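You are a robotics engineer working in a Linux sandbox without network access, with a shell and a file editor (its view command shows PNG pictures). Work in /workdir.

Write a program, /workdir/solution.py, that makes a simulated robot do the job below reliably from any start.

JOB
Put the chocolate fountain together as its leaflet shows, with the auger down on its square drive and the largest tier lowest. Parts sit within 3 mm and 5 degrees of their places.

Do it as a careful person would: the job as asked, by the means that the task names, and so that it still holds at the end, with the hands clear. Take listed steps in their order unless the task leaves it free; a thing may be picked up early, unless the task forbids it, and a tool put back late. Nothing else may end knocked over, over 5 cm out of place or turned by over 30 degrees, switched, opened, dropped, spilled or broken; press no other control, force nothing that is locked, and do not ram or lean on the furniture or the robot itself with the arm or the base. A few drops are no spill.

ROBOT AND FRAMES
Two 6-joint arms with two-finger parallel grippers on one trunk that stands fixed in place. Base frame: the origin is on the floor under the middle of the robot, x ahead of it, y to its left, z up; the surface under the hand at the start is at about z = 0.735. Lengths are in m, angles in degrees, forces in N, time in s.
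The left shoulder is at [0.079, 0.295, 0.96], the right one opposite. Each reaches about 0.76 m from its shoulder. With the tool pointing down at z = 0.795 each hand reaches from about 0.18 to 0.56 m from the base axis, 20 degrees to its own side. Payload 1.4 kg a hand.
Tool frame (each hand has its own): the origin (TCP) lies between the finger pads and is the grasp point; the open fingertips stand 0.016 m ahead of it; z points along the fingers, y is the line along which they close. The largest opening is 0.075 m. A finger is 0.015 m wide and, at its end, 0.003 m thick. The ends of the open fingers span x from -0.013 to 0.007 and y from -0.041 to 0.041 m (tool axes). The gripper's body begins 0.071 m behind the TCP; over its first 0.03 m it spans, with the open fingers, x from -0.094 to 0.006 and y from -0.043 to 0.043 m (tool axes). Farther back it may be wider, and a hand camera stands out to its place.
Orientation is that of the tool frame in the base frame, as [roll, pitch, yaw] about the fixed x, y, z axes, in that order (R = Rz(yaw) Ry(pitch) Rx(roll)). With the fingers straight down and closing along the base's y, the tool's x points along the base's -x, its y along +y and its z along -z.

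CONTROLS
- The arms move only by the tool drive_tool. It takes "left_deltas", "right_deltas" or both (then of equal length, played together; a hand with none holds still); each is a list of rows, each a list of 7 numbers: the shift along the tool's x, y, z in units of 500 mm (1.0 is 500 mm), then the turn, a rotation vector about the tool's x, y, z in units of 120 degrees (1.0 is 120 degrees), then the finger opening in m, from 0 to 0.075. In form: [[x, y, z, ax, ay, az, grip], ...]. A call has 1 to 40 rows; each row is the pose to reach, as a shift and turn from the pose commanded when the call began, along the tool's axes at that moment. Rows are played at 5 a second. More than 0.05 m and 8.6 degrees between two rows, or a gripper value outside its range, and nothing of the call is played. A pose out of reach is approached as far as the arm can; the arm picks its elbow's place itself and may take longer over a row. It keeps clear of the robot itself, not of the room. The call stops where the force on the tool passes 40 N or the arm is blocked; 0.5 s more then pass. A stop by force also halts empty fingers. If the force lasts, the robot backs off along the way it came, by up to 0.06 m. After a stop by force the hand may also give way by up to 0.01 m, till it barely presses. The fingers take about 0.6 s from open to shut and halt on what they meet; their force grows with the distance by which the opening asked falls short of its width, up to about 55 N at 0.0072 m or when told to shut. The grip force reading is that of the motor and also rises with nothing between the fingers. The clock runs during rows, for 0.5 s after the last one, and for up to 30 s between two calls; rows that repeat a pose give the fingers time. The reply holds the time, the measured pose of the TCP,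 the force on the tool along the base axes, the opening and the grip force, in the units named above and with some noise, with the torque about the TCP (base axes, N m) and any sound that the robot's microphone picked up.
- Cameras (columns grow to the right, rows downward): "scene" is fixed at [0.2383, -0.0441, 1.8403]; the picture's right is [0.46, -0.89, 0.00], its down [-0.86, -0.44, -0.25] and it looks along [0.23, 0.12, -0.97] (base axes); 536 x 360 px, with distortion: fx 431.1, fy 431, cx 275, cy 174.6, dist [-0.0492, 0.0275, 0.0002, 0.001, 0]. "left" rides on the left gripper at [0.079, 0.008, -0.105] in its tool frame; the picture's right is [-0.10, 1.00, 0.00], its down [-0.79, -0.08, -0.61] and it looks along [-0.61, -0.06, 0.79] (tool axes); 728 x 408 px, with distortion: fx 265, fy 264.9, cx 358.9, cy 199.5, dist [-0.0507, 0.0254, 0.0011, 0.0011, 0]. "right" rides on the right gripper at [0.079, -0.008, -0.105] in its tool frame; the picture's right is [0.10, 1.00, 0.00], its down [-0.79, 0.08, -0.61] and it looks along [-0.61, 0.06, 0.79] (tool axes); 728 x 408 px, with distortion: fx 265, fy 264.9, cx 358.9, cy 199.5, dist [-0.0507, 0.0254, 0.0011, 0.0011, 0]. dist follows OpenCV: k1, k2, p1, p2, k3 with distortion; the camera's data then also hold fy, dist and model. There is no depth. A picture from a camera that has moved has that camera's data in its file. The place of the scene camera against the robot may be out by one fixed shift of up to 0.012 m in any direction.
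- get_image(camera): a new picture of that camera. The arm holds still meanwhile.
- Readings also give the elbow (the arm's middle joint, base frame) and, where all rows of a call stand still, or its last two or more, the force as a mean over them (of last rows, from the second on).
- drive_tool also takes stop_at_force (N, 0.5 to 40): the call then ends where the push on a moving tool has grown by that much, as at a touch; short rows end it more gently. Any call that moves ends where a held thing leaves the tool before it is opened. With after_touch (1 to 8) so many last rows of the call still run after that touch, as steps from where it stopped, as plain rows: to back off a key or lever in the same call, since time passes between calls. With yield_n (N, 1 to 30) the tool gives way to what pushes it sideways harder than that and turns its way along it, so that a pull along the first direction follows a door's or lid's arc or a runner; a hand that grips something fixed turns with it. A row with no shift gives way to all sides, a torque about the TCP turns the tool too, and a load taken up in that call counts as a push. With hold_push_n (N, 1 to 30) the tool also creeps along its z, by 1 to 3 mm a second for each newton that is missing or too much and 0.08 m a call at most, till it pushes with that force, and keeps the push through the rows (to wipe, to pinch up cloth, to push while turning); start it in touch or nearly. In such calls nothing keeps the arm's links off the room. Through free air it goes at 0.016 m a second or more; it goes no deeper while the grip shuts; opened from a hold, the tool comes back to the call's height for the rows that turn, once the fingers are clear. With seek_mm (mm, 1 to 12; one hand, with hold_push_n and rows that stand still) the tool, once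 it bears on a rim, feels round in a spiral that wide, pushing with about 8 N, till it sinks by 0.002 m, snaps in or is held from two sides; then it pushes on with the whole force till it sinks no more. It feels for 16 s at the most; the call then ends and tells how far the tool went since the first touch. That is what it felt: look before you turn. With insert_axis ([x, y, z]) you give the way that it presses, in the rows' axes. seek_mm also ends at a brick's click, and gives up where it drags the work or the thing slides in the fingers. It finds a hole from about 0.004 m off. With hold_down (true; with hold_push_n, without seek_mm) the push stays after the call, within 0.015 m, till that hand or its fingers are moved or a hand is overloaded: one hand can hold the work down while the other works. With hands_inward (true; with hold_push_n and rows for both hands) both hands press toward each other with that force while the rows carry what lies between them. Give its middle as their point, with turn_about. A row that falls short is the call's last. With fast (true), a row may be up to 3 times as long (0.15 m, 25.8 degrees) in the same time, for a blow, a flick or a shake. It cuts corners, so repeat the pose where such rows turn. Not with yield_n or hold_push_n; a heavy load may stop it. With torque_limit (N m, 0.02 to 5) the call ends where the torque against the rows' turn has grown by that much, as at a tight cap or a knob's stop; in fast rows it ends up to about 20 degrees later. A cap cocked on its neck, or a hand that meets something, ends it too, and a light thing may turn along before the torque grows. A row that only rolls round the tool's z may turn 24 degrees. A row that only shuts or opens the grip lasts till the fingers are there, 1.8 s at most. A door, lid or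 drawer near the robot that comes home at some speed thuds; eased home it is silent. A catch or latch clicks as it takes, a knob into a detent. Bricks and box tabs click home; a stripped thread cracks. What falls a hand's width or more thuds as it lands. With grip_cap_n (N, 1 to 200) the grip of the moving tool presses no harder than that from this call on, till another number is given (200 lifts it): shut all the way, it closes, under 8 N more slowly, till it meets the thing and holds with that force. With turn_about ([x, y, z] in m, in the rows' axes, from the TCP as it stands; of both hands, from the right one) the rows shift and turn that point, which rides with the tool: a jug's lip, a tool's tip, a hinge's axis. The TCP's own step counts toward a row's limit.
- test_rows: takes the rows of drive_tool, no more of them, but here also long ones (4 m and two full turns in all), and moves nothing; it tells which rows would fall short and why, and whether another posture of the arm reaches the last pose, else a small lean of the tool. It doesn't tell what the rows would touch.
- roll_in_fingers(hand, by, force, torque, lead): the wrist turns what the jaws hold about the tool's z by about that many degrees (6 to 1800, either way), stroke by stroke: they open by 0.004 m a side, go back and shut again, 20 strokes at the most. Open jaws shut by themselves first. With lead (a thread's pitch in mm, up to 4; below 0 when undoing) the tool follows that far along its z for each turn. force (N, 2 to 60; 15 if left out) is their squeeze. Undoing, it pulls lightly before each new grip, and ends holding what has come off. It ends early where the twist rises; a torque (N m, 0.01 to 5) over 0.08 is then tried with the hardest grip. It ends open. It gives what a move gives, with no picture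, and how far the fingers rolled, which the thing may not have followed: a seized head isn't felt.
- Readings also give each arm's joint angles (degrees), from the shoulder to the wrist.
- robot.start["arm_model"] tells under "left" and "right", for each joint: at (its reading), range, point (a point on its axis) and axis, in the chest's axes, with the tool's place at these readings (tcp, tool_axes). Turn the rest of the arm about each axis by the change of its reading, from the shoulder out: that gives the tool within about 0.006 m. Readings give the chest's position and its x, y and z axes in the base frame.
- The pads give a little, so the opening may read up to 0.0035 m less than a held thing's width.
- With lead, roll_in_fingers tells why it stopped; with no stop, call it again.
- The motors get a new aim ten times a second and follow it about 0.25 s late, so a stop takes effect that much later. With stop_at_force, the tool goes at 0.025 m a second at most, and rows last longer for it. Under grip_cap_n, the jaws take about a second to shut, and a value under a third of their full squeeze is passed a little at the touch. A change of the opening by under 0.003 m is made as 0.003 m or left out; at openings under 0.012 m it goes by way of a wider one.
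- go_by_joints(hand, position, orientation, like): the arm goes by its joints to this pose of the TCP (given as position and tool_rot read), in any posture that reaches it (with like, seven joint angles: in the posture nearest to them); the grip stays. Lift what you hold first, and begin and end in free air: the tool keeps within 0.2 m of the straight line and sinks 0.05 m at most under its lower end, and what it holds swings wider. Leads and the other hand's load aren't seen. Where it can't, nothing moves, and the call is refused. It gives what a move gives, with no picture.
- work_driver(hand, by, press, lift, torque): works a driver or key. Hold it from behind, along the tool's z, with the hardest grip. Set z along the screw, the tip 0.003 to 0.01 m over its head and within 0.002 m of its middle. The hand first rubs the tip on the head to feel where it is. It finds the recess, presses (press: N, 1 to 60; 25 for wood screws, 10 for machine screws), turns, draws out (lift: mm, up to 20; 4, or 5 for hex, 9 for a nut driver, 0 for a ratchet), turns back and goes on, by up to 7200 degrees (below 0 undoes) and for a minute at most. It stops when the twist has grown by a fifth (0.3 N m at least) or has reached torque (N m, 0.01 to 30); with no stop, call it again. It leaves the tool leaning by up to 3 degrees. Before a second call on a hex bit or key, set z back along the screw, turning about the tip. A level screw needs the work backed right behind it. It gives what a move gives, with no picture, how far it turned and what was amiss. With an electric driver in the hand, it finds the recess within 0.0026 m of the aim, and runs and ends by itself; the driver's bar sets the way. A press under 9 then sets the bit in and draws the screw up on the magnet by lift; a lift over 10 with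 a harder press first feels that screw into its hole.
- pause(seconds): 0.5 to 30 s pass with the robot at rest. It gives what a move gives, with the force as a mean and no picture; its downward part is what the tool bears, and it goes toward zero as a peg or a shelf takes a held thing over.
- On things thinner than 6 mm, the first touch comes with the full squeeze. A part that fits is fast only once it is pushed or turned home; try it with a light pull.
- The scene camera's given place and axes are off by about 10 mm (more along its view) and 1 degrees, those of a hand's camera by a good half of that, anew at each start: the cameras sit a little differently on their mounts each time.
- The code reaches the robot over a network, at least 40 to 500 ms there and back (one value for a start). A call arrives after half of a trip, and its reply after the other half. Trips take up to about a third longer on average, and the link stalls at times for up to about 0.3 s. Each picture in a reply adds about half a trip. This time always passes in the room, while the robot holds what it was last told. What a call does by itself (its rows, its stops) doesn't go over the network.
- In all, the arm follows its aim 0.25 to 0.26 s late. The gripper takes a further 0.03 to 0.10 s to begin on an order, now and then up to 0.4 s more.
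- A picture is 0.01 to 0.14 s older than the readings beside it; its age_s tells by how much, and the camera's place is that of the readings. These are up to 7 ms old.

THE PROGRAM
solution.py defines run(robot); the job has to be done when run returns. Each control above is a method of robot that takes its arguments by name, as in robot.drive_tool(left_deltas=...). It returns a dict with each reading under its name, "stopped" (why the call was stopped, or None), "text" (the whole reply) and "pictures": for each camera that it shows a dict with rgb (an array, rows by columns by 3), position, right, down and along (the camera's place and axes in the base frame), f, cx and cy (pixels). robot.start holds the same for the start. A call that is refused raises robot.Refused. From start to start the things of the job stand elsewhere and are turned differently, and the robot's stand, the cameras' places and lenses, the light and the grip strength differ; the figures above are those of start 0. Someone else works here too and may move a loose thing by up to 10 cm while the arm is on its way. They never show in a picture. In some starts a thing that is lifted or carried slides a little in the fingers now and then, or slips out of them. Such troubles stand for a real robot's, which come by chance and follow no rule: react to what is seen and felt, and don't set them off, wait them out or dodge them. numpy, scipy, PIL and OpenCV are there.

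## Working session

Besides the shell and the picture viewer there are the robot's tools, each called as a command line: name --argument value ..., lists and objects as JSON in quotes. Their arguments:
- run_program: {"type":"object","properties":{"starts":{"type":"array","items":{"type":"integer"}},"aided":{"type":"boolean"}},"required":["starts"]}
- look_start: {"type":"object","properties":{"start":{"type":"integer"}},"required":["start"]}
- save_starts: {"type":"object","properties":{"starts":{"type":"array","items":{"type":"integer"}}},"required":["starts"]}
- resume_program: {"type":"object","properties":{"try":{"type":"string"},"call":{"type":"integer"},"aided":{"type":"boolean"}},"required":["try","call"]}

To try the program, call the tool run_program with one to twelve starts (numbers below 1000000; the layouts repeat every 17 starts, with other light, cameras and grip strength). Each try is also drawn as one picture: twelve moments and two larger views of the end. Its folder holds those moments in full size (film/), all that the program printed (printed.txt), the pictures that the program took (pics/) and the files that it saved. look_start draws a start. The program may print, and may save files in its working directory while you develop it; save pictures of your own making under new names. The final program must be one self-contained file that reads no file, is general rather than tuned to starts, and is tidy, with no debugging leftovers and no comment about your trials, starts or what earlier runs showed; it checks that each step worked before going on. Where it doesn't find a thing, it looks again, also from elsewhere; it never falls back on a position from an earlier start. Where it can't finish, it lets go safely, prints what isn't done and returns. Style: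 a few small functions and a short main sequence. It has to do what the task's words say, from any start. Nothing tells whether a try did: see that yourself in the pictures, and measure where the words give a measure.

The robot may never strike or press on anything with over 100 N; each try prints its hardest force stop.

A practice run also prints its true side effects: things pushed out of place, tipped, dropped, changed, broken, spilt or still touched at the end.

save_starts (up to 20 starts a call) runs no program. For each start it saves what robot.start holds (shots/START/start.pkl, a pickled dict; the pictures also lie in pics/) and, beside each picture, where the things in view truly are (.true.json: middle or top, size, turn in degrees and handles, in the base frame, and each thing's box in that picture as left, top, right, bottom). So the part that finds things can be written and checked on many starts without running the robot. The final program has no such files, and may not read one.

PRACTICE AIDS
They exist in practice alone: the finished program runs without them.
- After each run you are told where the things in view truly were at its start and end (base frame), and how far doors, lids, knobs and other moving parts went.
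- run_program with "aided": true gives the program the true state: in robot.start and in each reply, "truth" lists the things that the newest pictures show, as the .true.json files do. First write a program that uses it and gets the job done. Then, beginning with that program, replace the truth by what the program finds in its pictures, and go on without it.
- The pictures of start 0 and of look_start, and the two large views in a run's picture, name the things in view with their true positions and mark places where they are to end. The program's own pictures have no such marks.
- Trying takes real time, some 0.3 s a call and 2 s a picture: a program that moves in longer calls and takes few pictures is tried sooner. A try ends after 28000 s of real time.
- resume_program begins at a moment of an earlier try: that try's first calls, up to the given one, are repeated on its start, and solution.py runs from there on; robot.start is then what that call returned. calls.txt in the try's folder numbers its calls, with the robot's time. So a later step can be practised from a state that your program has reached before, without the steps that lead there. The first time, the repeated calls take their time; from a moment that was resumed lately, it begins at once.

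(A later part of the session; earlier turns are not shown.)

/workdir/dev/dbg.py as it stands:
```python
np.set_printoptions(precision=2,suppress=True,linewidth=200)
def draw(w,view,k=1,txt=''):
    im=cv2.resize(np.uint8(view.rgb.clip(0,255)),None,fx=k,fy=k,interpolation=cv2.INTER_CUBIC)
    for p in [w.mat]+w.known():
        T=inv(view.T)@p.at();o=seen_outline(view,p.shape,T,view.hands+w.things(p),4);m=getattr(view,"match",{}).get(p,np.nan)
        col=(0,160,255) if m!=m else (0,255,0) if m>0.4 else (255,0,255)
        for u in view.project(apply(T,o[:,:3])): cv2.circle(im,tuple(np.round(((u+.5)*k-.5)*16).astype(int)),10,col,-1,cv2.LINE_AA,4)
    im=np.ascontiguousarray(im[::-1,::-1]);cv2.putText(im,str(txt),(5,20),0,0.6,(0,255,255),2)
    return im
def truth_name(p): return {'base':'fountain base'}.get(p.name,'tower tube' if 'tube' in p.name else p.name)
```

View /workdir/tmp/a.png

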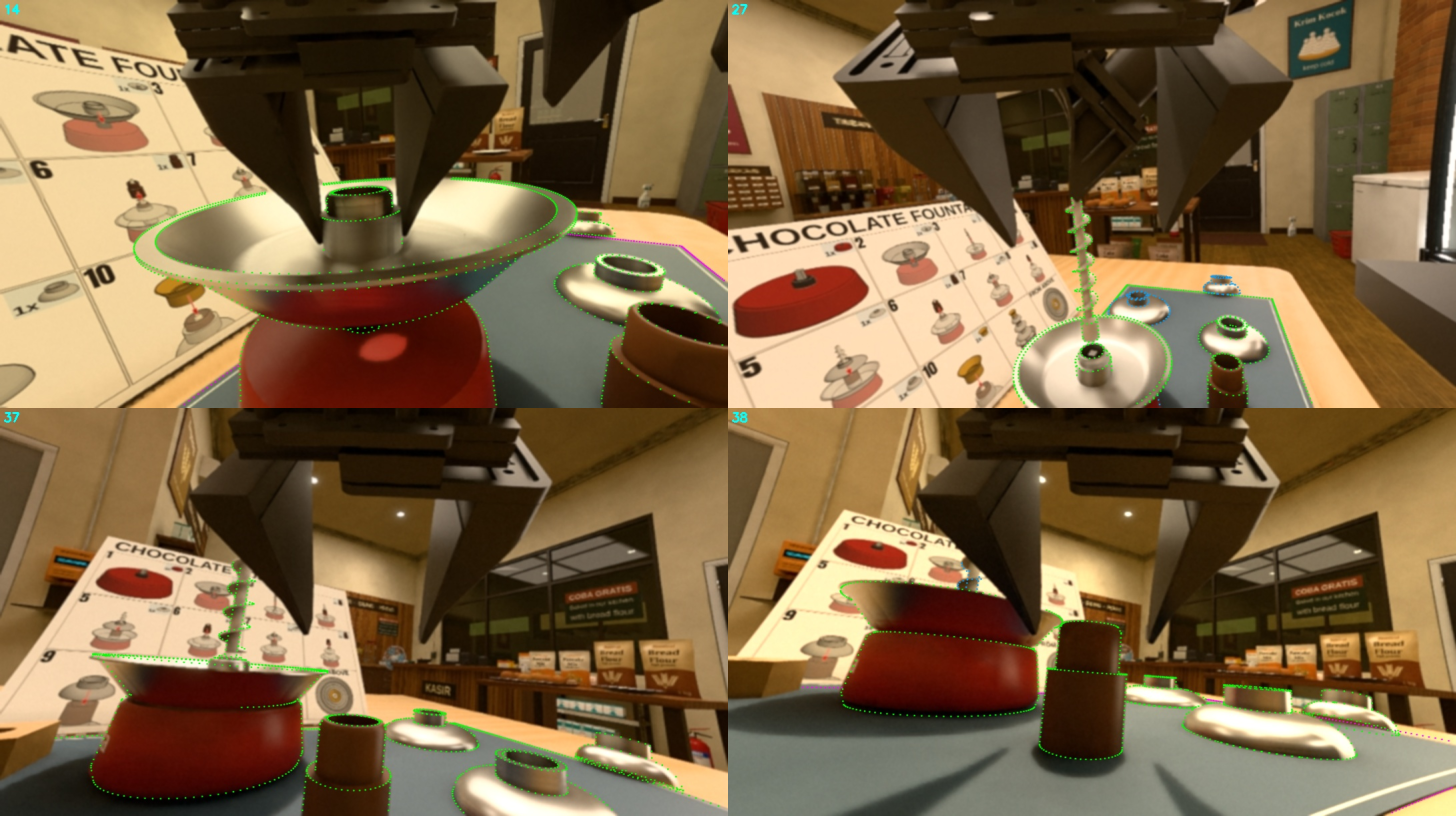

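```bash
cd /workdir && ls && wc -l src/*.py && cat build.sh && cat src/1_geom.py src/2_belief.py
```

```text
build.sh
dev
pics
runs
shots
solution.py
src
start0
tmp
  172 src/1_geom.py
  189 src/2_belief.py
  178 src/3_vision.py
  163 src/4_world.py
  168 src/5_motion.py
  307 src/6_job.py
 1177 total
#!/bin/bash
cd /workdir; cat src/[1-9]*.py > solution.py
if [ "$1" != final ]; then cat dev/dbg.py dev/hooks.py "$@" >> solution.py; fi
python3 -c "import ast;ast.parse(open('solution.py').read())"
"""Puts the chocolate fountain together with two arms, guided by the hand cameras.

A Kalman filter holds the errors of both arms and cameras and the poses of all parts. Every
picture updates it by fitting the known outlines to the edges that the picture shows.
"""
from itertools import product

import cv2
import numpy as np
from numpy.linalg import inv, norm
from scipy.linalg import block_diag
from scipy.spatial import ConvexHull
from scipy.spatial.transform import Rotation

MM, DEG = 1e-3, np.pi / 180
UP = np.array([0, 0, 1.0])
TABLE, BOARD = 0.735, 0.747
MAT = np.array([0.1566, 0.3717])
OPEN = 0.075
RANDOM = np.random.default_rng(0)


# ---------------------------------------------------------------- geometry

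def pose(shift=(0, 0, 0), turn=(0, 0, 0)):
    T = np.eye(4)
    T[:3, :3], T[:3, 3] = cv2.Rodrigues(np.array(turn, float))[0], shift
    return T


def nudged(T, d):
    return T @ pose(d[:3], d[3:])


def offset(A, B):
    """Shift and rotation vector that lead from pose A to pose B, in the axes of A."""
    T = inv(A) @ B
    return np.concatenate([T[:3, 3], Rotation.from_matrix(T[:3, :3]).as_rotvec()])


def apply(T, points):
    return points @ T[:3, :3].T + T[:3, 3]


def unit(v):
    return v / (norm(v, axis=-1, keepdims=True) + 1e-12)


def spread(xy, z, tilt, yaw):
    """Standard deviations of a pose, from mm and degrees."""
    return np.array([xy * MM, xy * MM, z * MM, tilt * DEG, tilt * DEG, yaw * DEG])


def ring(radius, angle, height):
    return np.column_stack(np.broadcast_arrays(radius * np.cos(angle), radius * np.sin(angle), height))


def along(line, step):
    """Evenly spaced points on a polyline, each with its direction (rows of six)."""
    run = np.r_[0, np.cumsum(norm(np.diff(line, axis=0), axis=1))]
    at = np.arange(step / 2, run[-1], step)
    i = np.searchsorted(run, at) - 1
    way = unit(line[i + 1] - line[i])
    return np.c_[line[i] + way * (at - run[i])[:, None], way]


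class Convex:
    """The convex hull of some corners (mm)."""

    def __init__(self, corners):
        self.corners = np.array(list(corners)) * MM
        hull = ConvexHull(self.corners)
        self.planes = np.unique(hull.equations.round(5), axis=0)
        self.cloud = np.vstack([self.corners] + [along(self.corners[s], 0.04)[:, :3] for s in hull.simplices])

    def heights(self, points):
        return points @ self.planes[:, :3].T + self.planes[:, 3]

    def distance(self, T, points):
        """About the least distance to some points, which T takes into the hull's frame."""
        planes = self.planes @ T
        return (planes[:, :3] @ points.T + planes[:, 3:]).max(0).min()

    def hides(self, eye, points):
        start, end = self.heights(eye) - 1.5 * MM, self.heights(points) - 1.5 * MM
        t = start / (start - end + 1e-12)
        return np.where(start > end, t, 0).max(1, initial=0) < np.where(start < end, t, 1).min(1, initial=1)


def box(*spans):
    return Convex(product(*spans))


class Lines:
    """A shape that is known by some polylines (mm)."""

    def __init__(self, *lines):
        self.lines = [np.array(line) * MM for line in lines]

    def outline(self, eye, step):
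        return np.vstack([np.zeros((0, 6))] + [along(line, step) for line in self.lines])


class Turned(Lines):
    """A solid of revolution; its corners are (radius, height, is sharp) in mm, outside first."""

    def __init__(self, corners, *lines):
        super().__init__(*lines)
        corners = np.array(corners, float)
        self.at, self.sharp = corners[:, :2] * MM, corners[:, 2] > 0
        self.run = np.roll(self.at, -1, 0) - self.at
        self.radius, self.height = self.at.max(0)
        rings = np.vstack([self.at, along(self.at, 0.012)[:, :2]])
        self.cloud = np.vstack([ring(r, np.arange(0, 2 * np.pi, 0.008 / (r + 0.001)), z) for r, z in rings]
                               + [super().outline(None, 0.006)[:, :3]])
        self.hull = Convex(np.vstack([ring(max(self.radius, 0.012), np.arange(12) * np.pi / 6, z)
                                      for z in (0, self.height)]) / MM)

    def hides(self, eye, points):
        """Whether the solid cuts the line of sight to each point."""
        ray, (r, z), (dr, dz) = eye - points, self.at.T, self.run.T + 1e-6
        r0, r1 = r + dr / dz * (points[:, 2:] - z), dr / dz * ray[:, 2:]
        a = (ray[:, :2] ** 2).sum(1)[:, None] - r1 * r1 + 1e-15
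        b = (ray[:, :2] * points[:, :2]).sum(1)[:, None] - r0 * r1
        disc = b * b - a * ((points[:, :2] ** 2).sum(1)[:, None] - r0 * r0)
        t = (np.multiply.outer([-1, 1], np.sqrt(abs(disc))) - b) / a
        u = (points[:, 2:] + t * ray[:, 2:] - z) / dz
        return ((disc > 0) & (t * norm(ray, axis=1)[:, None] > 1.5 * MM) & (t < 1) & (u >= 0) & (u <= 1)).any((0, 2))

    def outline(self, eye, step):
        """The rims and silhouettes that are seen from eye."""
        far, bearing = np.hypot(*eye[:2]), np.arctan2(eye[1], eye[0])
        normal = unit(self.run[:, ::-1] * [1, -1])
        level = normal[:, 0] * self.at[:, 0] - normal[:, 1] * (eye[2] - self.at[:, 1])
        found = [super().outline(eye, step)]
        for i, ((r, z), (dr, dz)) in enumerate(zip(self.at, self.run)):
            t = np.linspace(0, 2 * np.pi, int(2 * np.pi * r / step), endpoint=False)
            before, after = (normal[j, 0] * far * np.cos(t - bearing) > level[j] for j in (i - 1, i))
            t = t[before | after if self.sharp[i] else before != after]
            found.append(np.c_[ring(r, t, z), ring(1, t + np.pi / 2, 0)])
            if abs(level[i]) < abs(normal[i, 0] * far):
                for t in bearing + np.array([-1, 1]) * np.arccos(level[i] / (normal[i, 0] * far)):
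                    found.append(along(ring(np.array([r, r + dr]), t, [z, z + dz]), step))
        found = np.vstack(found)
        return found[~self.hides(eye, found[:, :3])]


def tier(r):
    d = r - 22
    return Turned([(r - 2, 0, 0), (r, 0.5, 1), (r - 0.09 * d, 7.8, 0), (r - 0.3 * d, 13.1, 0), (r - 0.6 * d, 16.7, 0),
                   (21, 18.2, 1), (21, 32, 1), (16.7, 32, 1), (16.7, 18.2, 1), (r - 0.4 * d, 11, 0)])


SQUARE = np.array([(1, 1, 1), (-1, 1, 1), (-1, -1, 1), (1, -1, 1), (1, 1, 1)])
BASE = Turned([(0, 0, 0), (69, 0, 0), (71.6, 7.5, 0), (65.8, 47.2, 0), (63, 50, 0), (12.4, 50, 1), (12.4, 58.2, 0),
               (10.4, 62, 0), (0, 62, 0)])
BASIN = Turned([(12.8, 0, 1), (61, 0, 0), (81.4, 24.9, 0), (86, 26.7, 0), (86, 28, 1), (80.9, 27.7, 1), (57, 3, 0),
                (20, 3, 0), (20, 22, 1), (16, 22, 0), (16, 28.5, 0), (13.7, 31.9, 0), (12.8, 32, 1)])
FLIGHT = np.arange(30, 150, 0.7)
AUGER = Turned([(0, 0, 0), (9, 0, 1), (9, 22, 1), (4.7, 22, 0), (4.7, 171, 0), (3.7, 172, 0), (0, 172, 0)],
               ring(12, (FLIGHT - 34.6) / 22 * 2 * np.pi, FLIGHT))
TUBE = Turned([(16.8, 0, 1), (20.2, 0, 1), (20.2, 36, 1), (16.2, 36, 0), (16.2, 57.1, 0), (14.6, 59.7, 0),
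               (13, 60, 1), (13, 10, 1), (16.8, 10, 0)])
CROWN = Turned([(16.8, 0, 1), (20, 0, 1), (20, 14, 0), (27.9, 24, 1), (25, 24, 0), (16, 13, 0), (13.1, 12.9, 1),
                (13.1, 10, 0), (16.8, 10, 0)])
LARGE, MEDIUM, SMALL = tier(62), tier(50), tier(38.1)
MAT_EDGE = Lines(SQUARE * np.r_[MAT / MM, 0])
FINGER_EDGE = np.array([(-33.3, 0.8, -17.9), (-7.1, 0, 13.9), (4.8, 0.1, 14.9), (5.5, 2.6, 14.6), (5.2, 7.5, -11.8),
                        (5.4, 18.7, -39.3)])
OPEN_FINGERS = Lines(*((FINGER_EDGE + (0, 37.5, 0)) * (1, side, 1) for side in (1, -1)))


# ---------------------------------------------------------------- what is known

class Belief:
    """Kalman filter over the small errors of all frames."""

    def __init__(self):
        self.x, self.P = np.zeros(0), np.zeros((0, 0))

    def add(self, sd):
        self.x, self.P = np.r_[self.x, 0 * sd], block_diag(self.P, np.diag(sd ** 2))
        return np.arange(len(self.x) - len(sd), len(self.x))

    def blur(self, states, sd, keep=1.0):
        keep = np.broadcast_to(keep, len(states))
        self.x[states] *= keep
        self.P[states] *= keep[:, None]
        self.P[:, states] *= keep
        self.P[states, states] += sd ** 2

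    def between(self, a, b):
        """The pose of frame b in frame a, and its derivative by the states."""
        T, H = inv(a.at()) @ b.at(), np.zeros((6, len(self.x)))
        for i in a.depends() ^ b.depends():
            self.x[i] += 1e-6
            D = inv(a.at() @ T) @ b.at()
            self.x[i] -= 1e-6
            H[:, i] = D[[0, 1, 2, 2, 0, 1], [3, 3, 3, 1, 2, 0]] / 1e-6
        return T, H

    def learn(self, a, b, seen, info, pull):
        """Takes in that b was seen from a at a pose, with the fit's curvature and slope there."""
        before = self.x.copy()
        for _ in range(4):
            T, H = self.between(a, b)
            gain = self.P @ H.T @ inv(np.eye(6) + info @ H @ self.P @ H.T)
            step = before + gain @ (info @ (offset(T, seen) + H @ (self.x - before)) + pull) - self.x
            self.x += step
            if abs(step).max() < 0.01:
                break
        self.P -= gain @ info @ H @ self.P
        self.P = (self.P + self.P.T) / 2


class Frame:
    """A pose in a parent frame (None for the room), with six states for its error."""

    def __init__(self, belief, parent, local, sd):
        self.belief, self.parent, self.local, self.states = belief, parent, local, belief.add(sd)

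    def at(self):
        T = nudged(self.local, self.belief.x[self.states])
        return self.parent.at() @ T if self.parent else T

    def depends(self):
        return set(self.states) | (self.parent.depends() if self.parent else set())

    def put(self, parent, T, sd):
        self.parent, self.local = parent, inv(parent.at()) @ T if parent else T
        self.belief.blur(self.states, sd, 0.0)


class Part(Frame):
    """A thing of the job; level is the height of its foot in the finished fountain."""

    def __init__(self, belief, name, shape, colour, level, weight):
        super().__init__(belief, None, pose(), np.zeros(6))
        self.name, self.shape, self.colour, self.level, self.weight = name, shape, colour, level * MM, weight
        self.known = self.placed = False
        self.pivot = 0.0

    def doubt(self, xy, z, turn):
        """The covariance of a shift (mm) and a turn (degrees) about the height at which it is held."""
        root = np.diag(spread(xy, z, turn, turn * (self.shape is AUGER)))
        root[[0, 1], [4, 3]] = np.array([-1, 1]) * self.pivot * turn * DEG
        return root @ root.T

    def loosen(self, doubt):
        self.belief.P[np.ix_(self.states, self.states)] += doubt

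    def jumps(self):
        """The sudden moves to reckon with where it doesn't match a picture."""
        if isinstance(self.parent, Arm):
            return self.doubt(1.5, 2, 3), self.doubt(4, 6, 10)
        return () if self.parent else (self.doubt(6, 0.3, 0.5),)


LINKS = np.array([(0, 0, 0), (20, 0, 0), (0, 0, 264), (-60, 0, 245), (0, 0, 74), (0, 0, 166.1), (44.2, 0, 0)]) * MM
LIMITS = np.array([(-148, 173), (-88, 118), (26, 175), (-88, 88), (2, 178), (-118, 118)]) * DEG
STIFFNESS = np.array([80, 80, 80, 10, 10, 10])
MOUNTS = {"left": pose((0.0785, 0.0078, -0.1048), (-0.4965, -0.5473, 1.6018)),
          "right": pose((0.0793, -0.0081, -0.1045), (-0.5336, -0.4836, 1.4155))}
FINGER = [np.array([(-7, 0, 14), (-7, 2.6, 14), (5.5, 0, 15), (5.5, 2.6, 15),
                    (-30, 0, -14), (-30, 8, -14), (5.5, 0, -14), (5.5, 8, -14)]),
          np.array([(-30, 0, -14), (-30, 8, -14), (5.5, 0, -14), (5.5, 8, -14), (5.5, 19, -39), (5.5, 24, -62),
                    (-88, 0, -66), (-88, 24, -66), *product((-90, 5.5), (0, 24), (-74,))])]
FINGERS = [(side, Convex(piece * (1, side, 1))) for piece in FINGER for side in (1, -1)]
LIMBS = [(6, box((-94, 6), (-46, 46), (-100, -71))), (6, box((-92, 6), (-46, 46), (-71, -59))),
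         (4, box((-33, 33), (-33, 33), (-33, 66))),
         (3, box((-95, 32), (-42, 42), (-32, 104))), (2, box((-90, 10), (-38, 38), (-35, 245))),
         (1, box((-45, 45), (-50, 50), (0, 300)))]
CAMERA = box((-14, 14), (-14, 14), (-27, -2))


class Arm:
    """An arm's true pose: its joint readings plus learnt offsets, sag and play."""

    def __init__(self, belief, side):
        self.belief, self.side, self.sign = belief, side, 1 if side == "left" else -1
        self.axes = np.array([(0, 0, -self.sign), *[(0, 1, 0)] * 3, (-self.sign, 0, 0), (0, 0, -self.sign), (0, 0, 0)])
        self.root = Frame(belief, None, pose((0.06, 0.3 * self.sign, 0.96)), spread(10, 10, 1.2, 1))
        self.offsets = belief.add(np.array([1, 1, 1, 4, 4, 4]) * DEG)
        self.sag = belief.add(np.array([0, 2, 2, 5, 7, 7]) * DEG)
        self.play = belief.add(np.zeros(6))
        self.camera = Frame(belief, self, MOUNTS[side], spread(7, 7, 0.4, 0.4))
        self.q, self.gap, self.held = np.zeros(6), OPEN, None
        self.aim, self.lead, self.grip = None, np.zeros(3), OPEN

    def read(self, reply):
        q = np.delete(reply[self.side + "_joint angles"], 2) * DEG
        moved = np.maximum(abs(q - self.q) / DEG - 0.11, 0)
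        keep = np.exp(-moved / [0.4, 20, 20, 20, 20, 20] - moved.max() / 60 - 0.03)
        self.belief.blur(self.play, np.sqrt(1 - keep ** 2) * [0.12, 0.08, 0.08, 0.2, 0.2, 0.2] * DEG, keep)
        self.q, self.gap, self.lever = q, reply[self.side + "_finger_gap"], self.levers(q)
        if self.aim is None:
            self.aim = q

    def chain(self, q, root):
        """The frames of the six joints and the tool."""
        frames = [root]
        for link, axis, angle in zip(LINKS, self.axes, [*q[:4], q[4] - np.pi / 2, q[5], 0]):
            frames.append(frames[-1] @ pose(link, axis * angle))
        return frames[1:]

    def levers(self, q):
        """The lever of the hand's weight about each joint."""
        frames = self.chain(q, pose())
        weight = apply(frames[6], np.array([-0.035, 0, -0.09]))
        return np.array([F[:3, :3] @ axis @ np.cross(UP, weight - F[:3, 3]) for F, axis in zip(frames, self.axes[:6])])

    def error(self, lever):
        x = self.belief.x
        return x[self.offsets] + x[self.play] + x[self.sag] * lever

    def droop(self, q):
        """By how much the true angles come to rest beyond commanded ones."""
        lever = self.levers(q)
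        return self.error(lever) + (self.held.weight if self.held else 0) * lever / STIFFNESS

    def joints(self):
        return self.q + self.error(self.lever)

    def tool(self, q):
        return self.chain(q, self.root.at())[6]

    def at(self):
        return self.tool(self.joints())

    def depends(self):
        return {*self.offsets, *self.sag, *self.play, *self.root.states}

    def solve(self, T):
        """True joint angles that put the tool at T, or None."""
        T = inv(self.root.at()) @ T
        wrist, x, z = apply(T, -LINKS[5] - LINKS[6]), T[:3, 0], T[:3, 2]
        out = unit(wrist * (1, 1, 0))
        pitch = np.arctan2(z @ out, z[2]) % (2 * np.pi)
        r, h = wrist @ out - 0.02 - 0.074 * np.sin(pitch), wrist[2] - 0.074 * np.cos(pitch)
        upper, fore = norm(LINKS[2:4], axis=1)
        bend = np.arccos(np.clip((r * r + h * h - upper ** 2 - fore ** 2) / (2 * upper * fore), -1, 1))
        shoulder = np.arctan2(r, h) - np.arctan2(fore * np.sin(bend), upper + fore * np.cos(bend))
        elbow = bend + np.arctan2(60, 245)
        flat = np.cos(pitch) * out - np.sin(pitch) * UP
        q = np.array([-self.sign * np.arctan2(out[1], out[0]), shoulder, elbow, pitch - shoulder - elbow,
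                      np.pi / 2 + self.sign * np.arcsin(np.clip(z[1] * out[0] - z[0] * out[1], -1, 1)),
                      -self.sign * np.arctan2(-flat @ T[:3, 1], flat @ x)])
        return q if self.room(q) > 2 * DEG else None

    def room(self, q):
        """How far the nearest joint is from its limit."""
        q = q - self.belief.x[self.offsets]
        return min((q - LIMITS[:, 0]).min(), (LIMITS[:, 1] - q).min())

    def bodies(self, q, gap):
        """(pose, shape) of the fingertips, the rest of the fingers, the camera and the limbs."""
        frames = self.chain(q, self.root.at())
        return ([(frames[6] @ pose((0, side * gap / 2, 0)), shape) for side, shape in FINGERS]
                + [(frames[6] @ self.camera.local, CAMERA)] + [(frames[i], shape) for i, shape in LIMBS])
```

```bash
cd /workdir && cat src/3_vision.py src/4_world.py
```

```text
# ---------------------------------------------------------------- seeing

# Colours as ranges of warmth, log(r / b), of tint, log(r b / g g), and of brightness.
COLOURS = {"blue": [(-0.7, 0.04), (-0.25, 0.12), (15, 165)], "wood": [(0.38, 1.1), (-0.5, 0), (100, 999)],
           "red": [(0.55, 9), (0.45, 9), (30, 999)], "brown": [(0.45, 2.2), (-0.3, 0.5), (8, 110)],
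           "gold": [(0.6, 9), (-9, -0.25), (25, 999)], "steel": [(-0.15, 0.38), (-0.25, 0.15), (60, 999)]}


class View:
    """A picture of a hand camera, prepared for finding edges and colours."""

    def __init__(self, arm, picture, reply):
        self.arm, self.reply, self.T = arm, reply, arm.camera.at()
        self.focal = np.array([picture["f"], picture.get("fy", picture["f"])])
        self.centre = np.array([picture["cx"], picture["cy"]])
        self.dist = np.array(picture.get("dist", np.zeros(5)))
        self.rgb = balanced(cv2.GaussianBlur(np.float32(picture["rgb"]), (0, 0), 0.7))
        self.image = 16 * np.sqrt(self.rgb + 8)
        gx, gy = (cv2.Sobel(self.image, cv2.CV_32F, *order) / 8 for order in ((1, 0), (0, 1)))
        xx, yy, xy = (gx * gx).sum(2), (gy * gy).sum(2), (gx * gy).sum(2)
        edges = np.dstack([xx - yy, 2 * xy]) / (xx + yy + 100)[..., None]
        self.edges = [cv2.GaussianBlur(edges, (0, 0), blur) for blur in (2.5, 0.8)]
        r, g, b = np.log(self.rgb + 4).transpose(2, 0, 1)
        self.tints = np.dstack([r - b, r + b - 2 * g, self.rgb.mean(2)])
        self.by_mat = np.float32(cv2.blur(self.coloured("blue"), (25, 25)) > 0.04)

    def project(self, points):
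        """Pixels of points that are given in the camera's frame."""
        x, y = (points[..., i] / np.maximum(points[..., 2], 1e-4) for i in (0, 1))
        r, (k1, k2, p1, p2, k3) = np.minimum(x * x + y * y, 3.5), self.dist
        gain = 1 + r * (k1 + r * (k2 + r * k3)) + 2 * (p1 * y + p2 * x)
        return np.stack([x * gain + p2 * r, y * gain + p1 * r], -1) * self.focal + self.centre

    def rays(self):
        """The directions of every fourth pixel."""
        pixels = np.mgrid[:self.rgb.shape[0]:4, :self.rgb.shape[1]:4][::-1].reshape(2, -1).T
        flat = cv2.undistortPoints(((pixels - self.centre) / self.focal)[:, None].copy(), np.eye(3), self.dist)[:, 0]
        return unit(np.c_[flat, np.ones(len(flat))])

    def shows(self, points):
        pixels = self.project(points)
        return (points[:, 2] > 0.03) & (pixels > 3).all(1) & (pixels < np.array(self.rgb.shape[1::-1]) - 4).all(1)

    def normals(self, T, outline):
        pixels = self.project(apply(T, outline[:, :3]))
        way = unit(self.project(apply(T, outline[:, :3] + 1e-4 * outline[:, 3:])) - pixels)
        return pixels, way[:, ::-1] * (-1, 1)

    def coloured(self, colour):
        low, high = np.array(COLOURS[colour], float).T
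        return cv2.inRange(self.tints, low, high) / np.float32(255)

    def nearest_edges(self, pixels, normals, reach, of_mat):
        """For each pixel, how far along its normal the best edge lies, and how clear that is (0 to 1)."""
        steps = np.arange(-reach - 1.5, reach + 1.6, 0.5)
        line = pixels[:, None] + steps[:, None] * normals[:, None]
        strip = sum(sample(self.image, line + aside * normals[:, None, ::-1] * (1, -1)) for aside in (-1.2, 0, 1.2))
        change = (strip[:, 2:] - strip[:, :-2]) / 3
        slope = (change @ (1, 0, -1) - 3) * sample(self.by_mat, line[:, 1:-1]) if of_mat else norm(change, axis=2)
        left, mid, right, steps = slope[:, :-2], slope[:, 1:-1], slope[:, 2:], steps[2:-2]
        score = (mid >= left) * (mid > right) * np.clip(mid - 2, 0, 40) * np.exp(-0.5 * (steps / (0.6 * reach)) ** 2)
        best = np.arange(len(score)), score.argmax(1)
        a, b, c = left[best], mid[best], right[best]
        fine = np.clip(0.25 * (a - c) / np.minimum(a - 2 * b + c, -1e-6), -0.5, 0.5)
        return steps[best[1]] + fine, (score[best] > 0) * np.clip((b - 3) / 8, 0, 1)


def sample(image, pixels):
    return cv2.remap(image, np.float32(pixels), None, cv2.INTER_LINEAR)


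def balanced(rgb):
    """The picture with its colours scaled so that the wooden table looks alike in any light."""
    r, g, b = rgb[::4, ::4].reshape(-1, 3).T + 1
    wood = (r > 1.1 * g) & (r < 1.45 * g) & (g > 1.2 * b) & (g < 1.9 * b) & (r > 0.7 * np.percentile(r, 97))
    return rgb * np.float32((232, 190, 133) / np.median([r[wood], g[wood], b[wood]], 1)) if wood.sum() > 300 else rgb


def search(sights, cov):
    """Random search for the nudge that lays a thing's outlines, given as (view, pose, outline), on the edges."""
    values, vectors = np.linalg.eigh(cov)
    root = vectors * np.sqrt(abs(values))
    ways = [view.normals(T, outline)[1] for view, T, outline in sights]
    ways = [np.c_[n[:, 0] ** 2 - n[:, 1] ** 2, 2 * n[:, 0] * n[:, 1]] for n in ways]
    draws = RANDOM.normal(size=(700, 6)) * np.linspace(0, 2, 700)[:, None] ** 0.5
    for stage in range(7):
        nudges = draws @ root.T
        turns = Rotation.from_rotvec(-nudges[:, 3:]).as_matrix()
        score = sum((sample(view.edges[stage > 3], view.project(apply(T, outline[:, :3] @ turns + nudges[:, None, :3])))
                     * way).sum((1, 2)) for (view, T, outline), way in zip(sights, ways))
        score = score / (sum(map(len, ways)) + 5) - 0.003 * (draws ** 2).sum(1)
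        best = draws[np.argsort(-score)[:12]]
        draws = np.vstack([best, np.repeat(best, 20, 0) + RANDOM.normal(size=(240, 6)) * 0.5 * 0.68 ** stage])
    return root @ best[0], score.max()


def seen_outline(view, shape, T, blockers, spacing):
    """The outline of a shape at pose T in the camera's frame, without what the blockers hide."""
    outline = shape.outline(inv(T)[:3, 3], spacing * max(norm(T[:3, 3]), 0.1) / view.focal[0])
    outline = outline[view.shows(apply(T, outline[:, :3]))]
    return outline[unhidden(view.T[:3, 3], apply(view.T @ T, outline[:, :3]), blockers)]


def unhidden(eye, points, blockers):
    free = np.ones(len(points), bool)
    for T, shape in blockers:
        back = inv(T)
        free[free] = ~shape.hides(apply(back, eye), apply(back, points[free]))
    return free


def fit(view, shape, expected, cov, blockers, least=25):
    """Fits a shape's pose to the edges. Gives the matched share of its outline and what Belief.learn takes."""
    outline, nudge = seen_outline(view, shape, expected, blockers, 4), np.zeros(6)
    if len(outline) < least:
        return np.nan, None
    reaches = (60, 40, 24, 12, 6, 3, 2) if shape is MAT_EDGE else (4, 3, 2, 2)
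    J = pixel_slopes(view, expected, outline)
    doubt = np.sqrt(((J @ cov) * J).sum(1).max())
    if shape is not MAT_EDGE and doubt > 2:
        nudge = search([(view, expected, outline[::1 + len(outline) // 100])], cov)[0]
    for reach in [r for r in reaches if r < 5 + 4 * doubt]:
        T = nudged(expected, nudge)
        if reach > 3:
            outline = seen_outline(view, shape, T, blockers, 3)
            if len(outline) < least:
                return np.nan, None
        miss, clear = view.nearest_edges(*view.normals(T, outline), reach, shape is MAT_EDGE)
        J, step = pixel_slopes(view, T, outline), np.zeros(6)
        for _ in range(5):
            weight = clear / (1 + ((miss - J @ step) / (0.35 * reach)) ** 2) ** 2 * 100 / (len(outline) + 60)
            info, pull = J.T @ (J * weight[:, None]), J.T @ (weight * miss)
            step = np.linalg.solve(np.eye(6) + cov @ info, cov @ pull - nudge)
        nudge = nudge + step
    return np.mean(clear * (abs(miss - J @ step) < 1)), (T, info, pull)


def pixel_slopes(view, T, outline):
    """How each outline pixel moves along its normal when the pose is nudged."""
    points, (pixels, normals) = outline[:, :3], view.normals(T, outline)
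    G = np.column_stack([((view.project(apply(T, points + d)) - pixels) * normals).sum(1) for d in 1e-5 * np.eye(3)])
    return np.c_[G, np.cross(points, G)] / 1e-5


GRID = np.stack(np.meshgrid(np.arange(0.1, 0.85, 0.005), np.arange(-0.75, 0.75, 0.005), indexing="ij"), -1)


def plan_view(views, images, height):
    """The mean of some images, one for each view, on a level plane over the table."""
    points = np.c_[GRID.reshape(-1, 2), np.full(GRID[..., 0].size, height)]
    total, count = 0, 0.3
    for view, image in zip(views, images):
        local = apply(inv(view.T), points)
        pixels = view.project(local).reshape(GRID.shape)
        weight = sample(view.free, pixels / 4) * (view.shows(local) * 0.16 / (local ** 2).sum(1)).reshape(GRID.shape[:2])
        total, count = total + weight * sample(image, pixels), count + weight
    return total / count


def contrast(view, part, T):
    """How much more of a part's colour lies just inside its silhouette than just outside."""
    hull = cv2.convexHull(np.float32(view.project(apply(T, part.shape.cloud))))[:, 0]
    rings = hull.mean(0) + np.multiply.outer([0.6, 0.75, 0.9, 1.12, 1.2, 1.28], hull - hull.mean(0))
    free = sample(view.free, rings / 4).reshape(2, -1)
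    seen = sample(view.coloured(part.colour) * view.stands_out, rings).reshape(2, -1)
    inside, outside = (seen * free).sum(1) / (free.sum(1) + 3)
    return inside - outside


def spots(views, part, ground):
    """The places on the table that show a part's colour best."""
    seen = plan_view(views, [v.coloured(part.colour) * v.stands_out for v in views], BOARD + 0.4 * part.shape.height)
    size = min(part.shape.radius, 0.05) / 0.005
    blobs = (cv2.GaussianBlur(seen, (0, 0), 0.6 * size) - cv2.GaussianBlur(seen, (0, 0), 1.5 * size)) * ground
    peaks = (blobs == cv2.dilate(blobs, np.ones((7, 7)))) & (blobs > 0.03)
    return GRID[peaks][np.argsort(-blobs[peaks])[:10]]


# ---------------------------------------------------------------- the robot and its table

# The parts in the leaflet's order, each with the height of its foot in the fountain (mm) and its weight.
STACK = [("base", BASE, "red", 0, 0), ("basin", BASIN, "steel", 50, 1.6), ("auger", AUGER, "steel", 62, 0.3),
         ("lower tube", TUBE, "brown", 72, 0.3), ("large tier", LARGE, "steel", 90, 0.7),
         ("middle tube", TUBE, "brown", 122, 0.3), ("medium tier", MEDIUM, "steel", 140, 0.5),
         ("upper tube", TUBE, "brown", 172, 0.3), ("small tier", SMALL, "steel", 190, 0.4),
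         ("crown", CROWN, "gold", 222, 0.3)]
HOLDER = pose((0.09, 0.125, 0)), box((-21, 21), (-21, 21), (0, 24))


class World:
    """The robot, what is believed about it and the parts, and the looks that correct this."""

    def __init__(self, robot):
        self.robot, self.belief = robot, Belief()
        self.arms = [Arm(self.belief, side) for side in ("left", "right")]
        self.mat = Part(self.belief, "mat", MAT_EDGE, "blue", 0, 0)
        self.parts = [Part(self.belief, *row) for row in STACK]
        self.base, self.basin, self.auger = self.parts[:3]
        self.mat.put(None, pose(UP * BOARD + (0.3, 0, 0)), np.zeros(6))
        self.goal = Frame(self.belief, None, pose(), np.zeros(6))
        self.base.placed, self.drive_turn = True, None
        self.read(robot.start)

    def read(self, reply):
        self.reply = reply
        for arm in self.arms:
            arm.read(reply)

    def other(self, arm):
        return self.arms[arm is self.arms[0]]

    def known(self):
        return [part for part in self.parts if part.known]

    def hands(self, view):
        """The robot's bodies that may stand in a picture."""
        return [body for arm in self.arms for body in arm.bodies(arm.joints(), arm.gap)
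                if arm is not view.arm or body[1] is not CAMERA]

    def things(self, but=None):
        return [(self.mat.at() @ HOLDER[0], HOLDER[1])] + [(p.at(), p.shape) for p in self.known() if p is not but]

    def snap(self, arm):
        view = View(arm, self.robot.get_image(camera=arm.side)["pictures"][arm.side], self.reply)
        view.hands = self.hands(view)
        view.free = unhidden(view.T[:3, 3], apply(view.T, 0.4 * view.rays()), view.hands).astype("f").reshape(len(view.rgb[::4]), -1)
        return view

    def measure(self, view, frame, shape, need=0.4, jumps=()):
        """Fits a shape in a picture and learns from it if enough of its outline matches. Gives that share."""
        camera = view.arm.camera
        expected, H = self.belief.between(camera, frame)
        cov, blockers = H @ self.belief.P @ H.T, [] if shape is OPEN_FINGERS else view.hands + self.things(frame)
        (share, result), jumped = fit(view, shape, expected, cov, blockers), None
        for jump in jumps:
            if share < 0.65:
                other = fit(view, shape, expected, cov + jump, blockers, 60)
                if other[0] > max(share + 0.12, 0.52):
                    (share, result), jumped = other, jump
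        if jumped is not None:
            frame.loosen(jumped)
        if share > need:
            self.belief.learn(camera, frame, *result)
            view.T, view.hands = camera.at(), self.hands(view)
        return share

    def study(self, view):
        """Learns from all that a picture shows, and notes for each part how well it matched (nan if unseen)."""
        self.read(view.reply)
        view.T, view.hands = view.arm.camera.at(), self.hands(view)
        view.match = dict.fromkeys(self.parts, np.nan)
        view.match[self.mat] = self.measure(view, self.mat, MAT_EDGE, 0.35)
        for part in self.known():
            if norm(part.at()[:3, 3] - view.T[:3, 3]) < 0.55:
                view.match[part] = self.measure(view, part, part.shape, jumps=part.jumps())
        return view

    def look(self, arm):
        return self.study(self.snap(arm))

    def calibrate(self, views):
        """Finds the mat, and the errors of the arms and cameras from the mat's and the fingers' outlines."""
        size = tuple(int(2 * half / 0.005) for half in MAT[::-1])
        blue = cv2.blur(plan_view(views, [v.coloured("blue") for v in views], BOARD), size, borderType=cv2.BORDER_CONSTANT)
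        middle = GRID.reshape(-1, 2)[cv2.GaussianBlur(blue, (0, 0), 6).argmax()]
        self.mat.put(None, pose((*middle, BOARD)), spread(30, 0, 0, 2))
        self.mat.known = True
        doubts = self.belief.P
        for _ in range(2):
            self.belief.P = doubts.copy()
            for view in views:
                self.measure(view, view.arm, OPEN_FINGERS)
                self.study(view)

    def on_board(self, point, margin=0.0):
        return (abs(apply(inv(self.mat.at()), point))[:2] < MAT + 0.008 - margin).all()

    def guesses(self, views, part, ground):
        """Poses in which a part may be, judged by colour alone."""
        if part.shape is AUGER:
            yield self.mat.at() @ HOLDER[0]
            return
        for x, y in spots(views, part, ground):
            ground = BOARD if self.on_board(np.array([x, y, BOARD])) else TABLE
            yield pose((x, y, ground))
            if part.shape is TUBE:
                for heading in np.arange(0, 360, 30) * DEG:
                    yield lying((x, y, ground), heading)

    def judge(self, views, part, guess):
        """The best pose near a guess, and how well the pictures' edges agree with it."""
        sights = [(view, inv(view.T) @ guess) for view in sorted(views, key=lambda v: norm(v.T[:3, 3] - guess[:3, 3]))]
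        sights = [(view, T, seen_outline(view, part.shape, T, view.hands + self.things(), 4))
                  for view, T in sights if view.shows(T[None, :3, 3])]
        sights = [(view, T, line[::1 + len(line) // 70]) for view, T, line in sights if len(line) > 25][:4]
        if not sights:
            return 0, guess
        flat = guess[2, 2] > 0.9 and self.on_board(guess[:3, 3], 0.025)
        sd = spread(1, 0, 0.5, 0) if part.shape is AUGER else spread(10, 1, 1, 0) if flat else spread(8, 6, 7, 0)
        nudge, score = search(sights, np.diag(sd ** 2))
        colour = np.mean([contrast(view, part, nudged(T, nudge)) for view, T, _ in sights])
        return score * (1.5 if part.shape is AUGER else np.sqrt(max(colour, 0))), nudged(guess, nudge)

    def find(self, views):
        """Looks for the parts that aren't known in the given pictures."""
        for view in views:
            T = inv(self.mat.at()) @ view.T
            rays = view.rays() @ T[:3, :3].T
            off_mat = (abs(T[:2, 3] + rays[:, :2] * T[2, 3] / np.maximum(-rays[:, 2:], 1e-3)) > MAT - 0.004).any(1)
            off_mat = cv2.resize(np.float32(off_mat).reshape(view.free.shape), view.rgb.shape[1::-1])
            view.stands_out = 1 - view.coloured("blue") - view.coloured("wood") * off_mat
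        ground = cv2.GaussianBlur(plan_view(views, [1 - view.stands_out for view in views], TABLE), (0, 0), 4)
        ground = np.minimum(2 * cv2.morphologyEx(ground, cv2.MORPH_CLOSE, np.ones((51, 51))), 1) ** 2
        missing = {part.shape: part for part in self.parts if not part.known}
        found = [(*self.judge(views, part, guess), shape)
                 for shape, part in missing.items() for guess in self.guesses(views, part, ground)]
        self.found = found
        for score, T, shape in sorted(found, key=lambda f: -f[0]):
            part = next((p for p in self.parts if p.shape is shape and not p.known), None)
            taken = any(norm(middle(T, shape) - middle(p.at(), p.shape)) < max(shape.radius, p.shape.radius, 0.03)
                        for p in self.known())
            if part and score > 0.19 and not taken:
                self.rest(part, T)

    def rest(self, part, T):
        """Notes that a part rests near a pose: flat on the board, or else leaning or lying."""
        part.known = True
        if T[2, 2] > np.cos(8 * DEG) and self.on_board(T[:3, 3], 0.015):
            part.put(None, pose((*T[:2, 3], BOARD), UP * np.arctan2(T[1, 0], T[0, 0])), spread(3, 0.2, 0.3, 1))
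        else:
            part.put(None, T, spread(3, 3, 4, 1))


def lying(spot, heading):
    return pose(spot, UP * heading) @ pose((-0.03, 0, 0.0202), (0, np.pi / 2, 0))


def middle(T, shape):
    return apply(T, UP * shape.height / 2)
```

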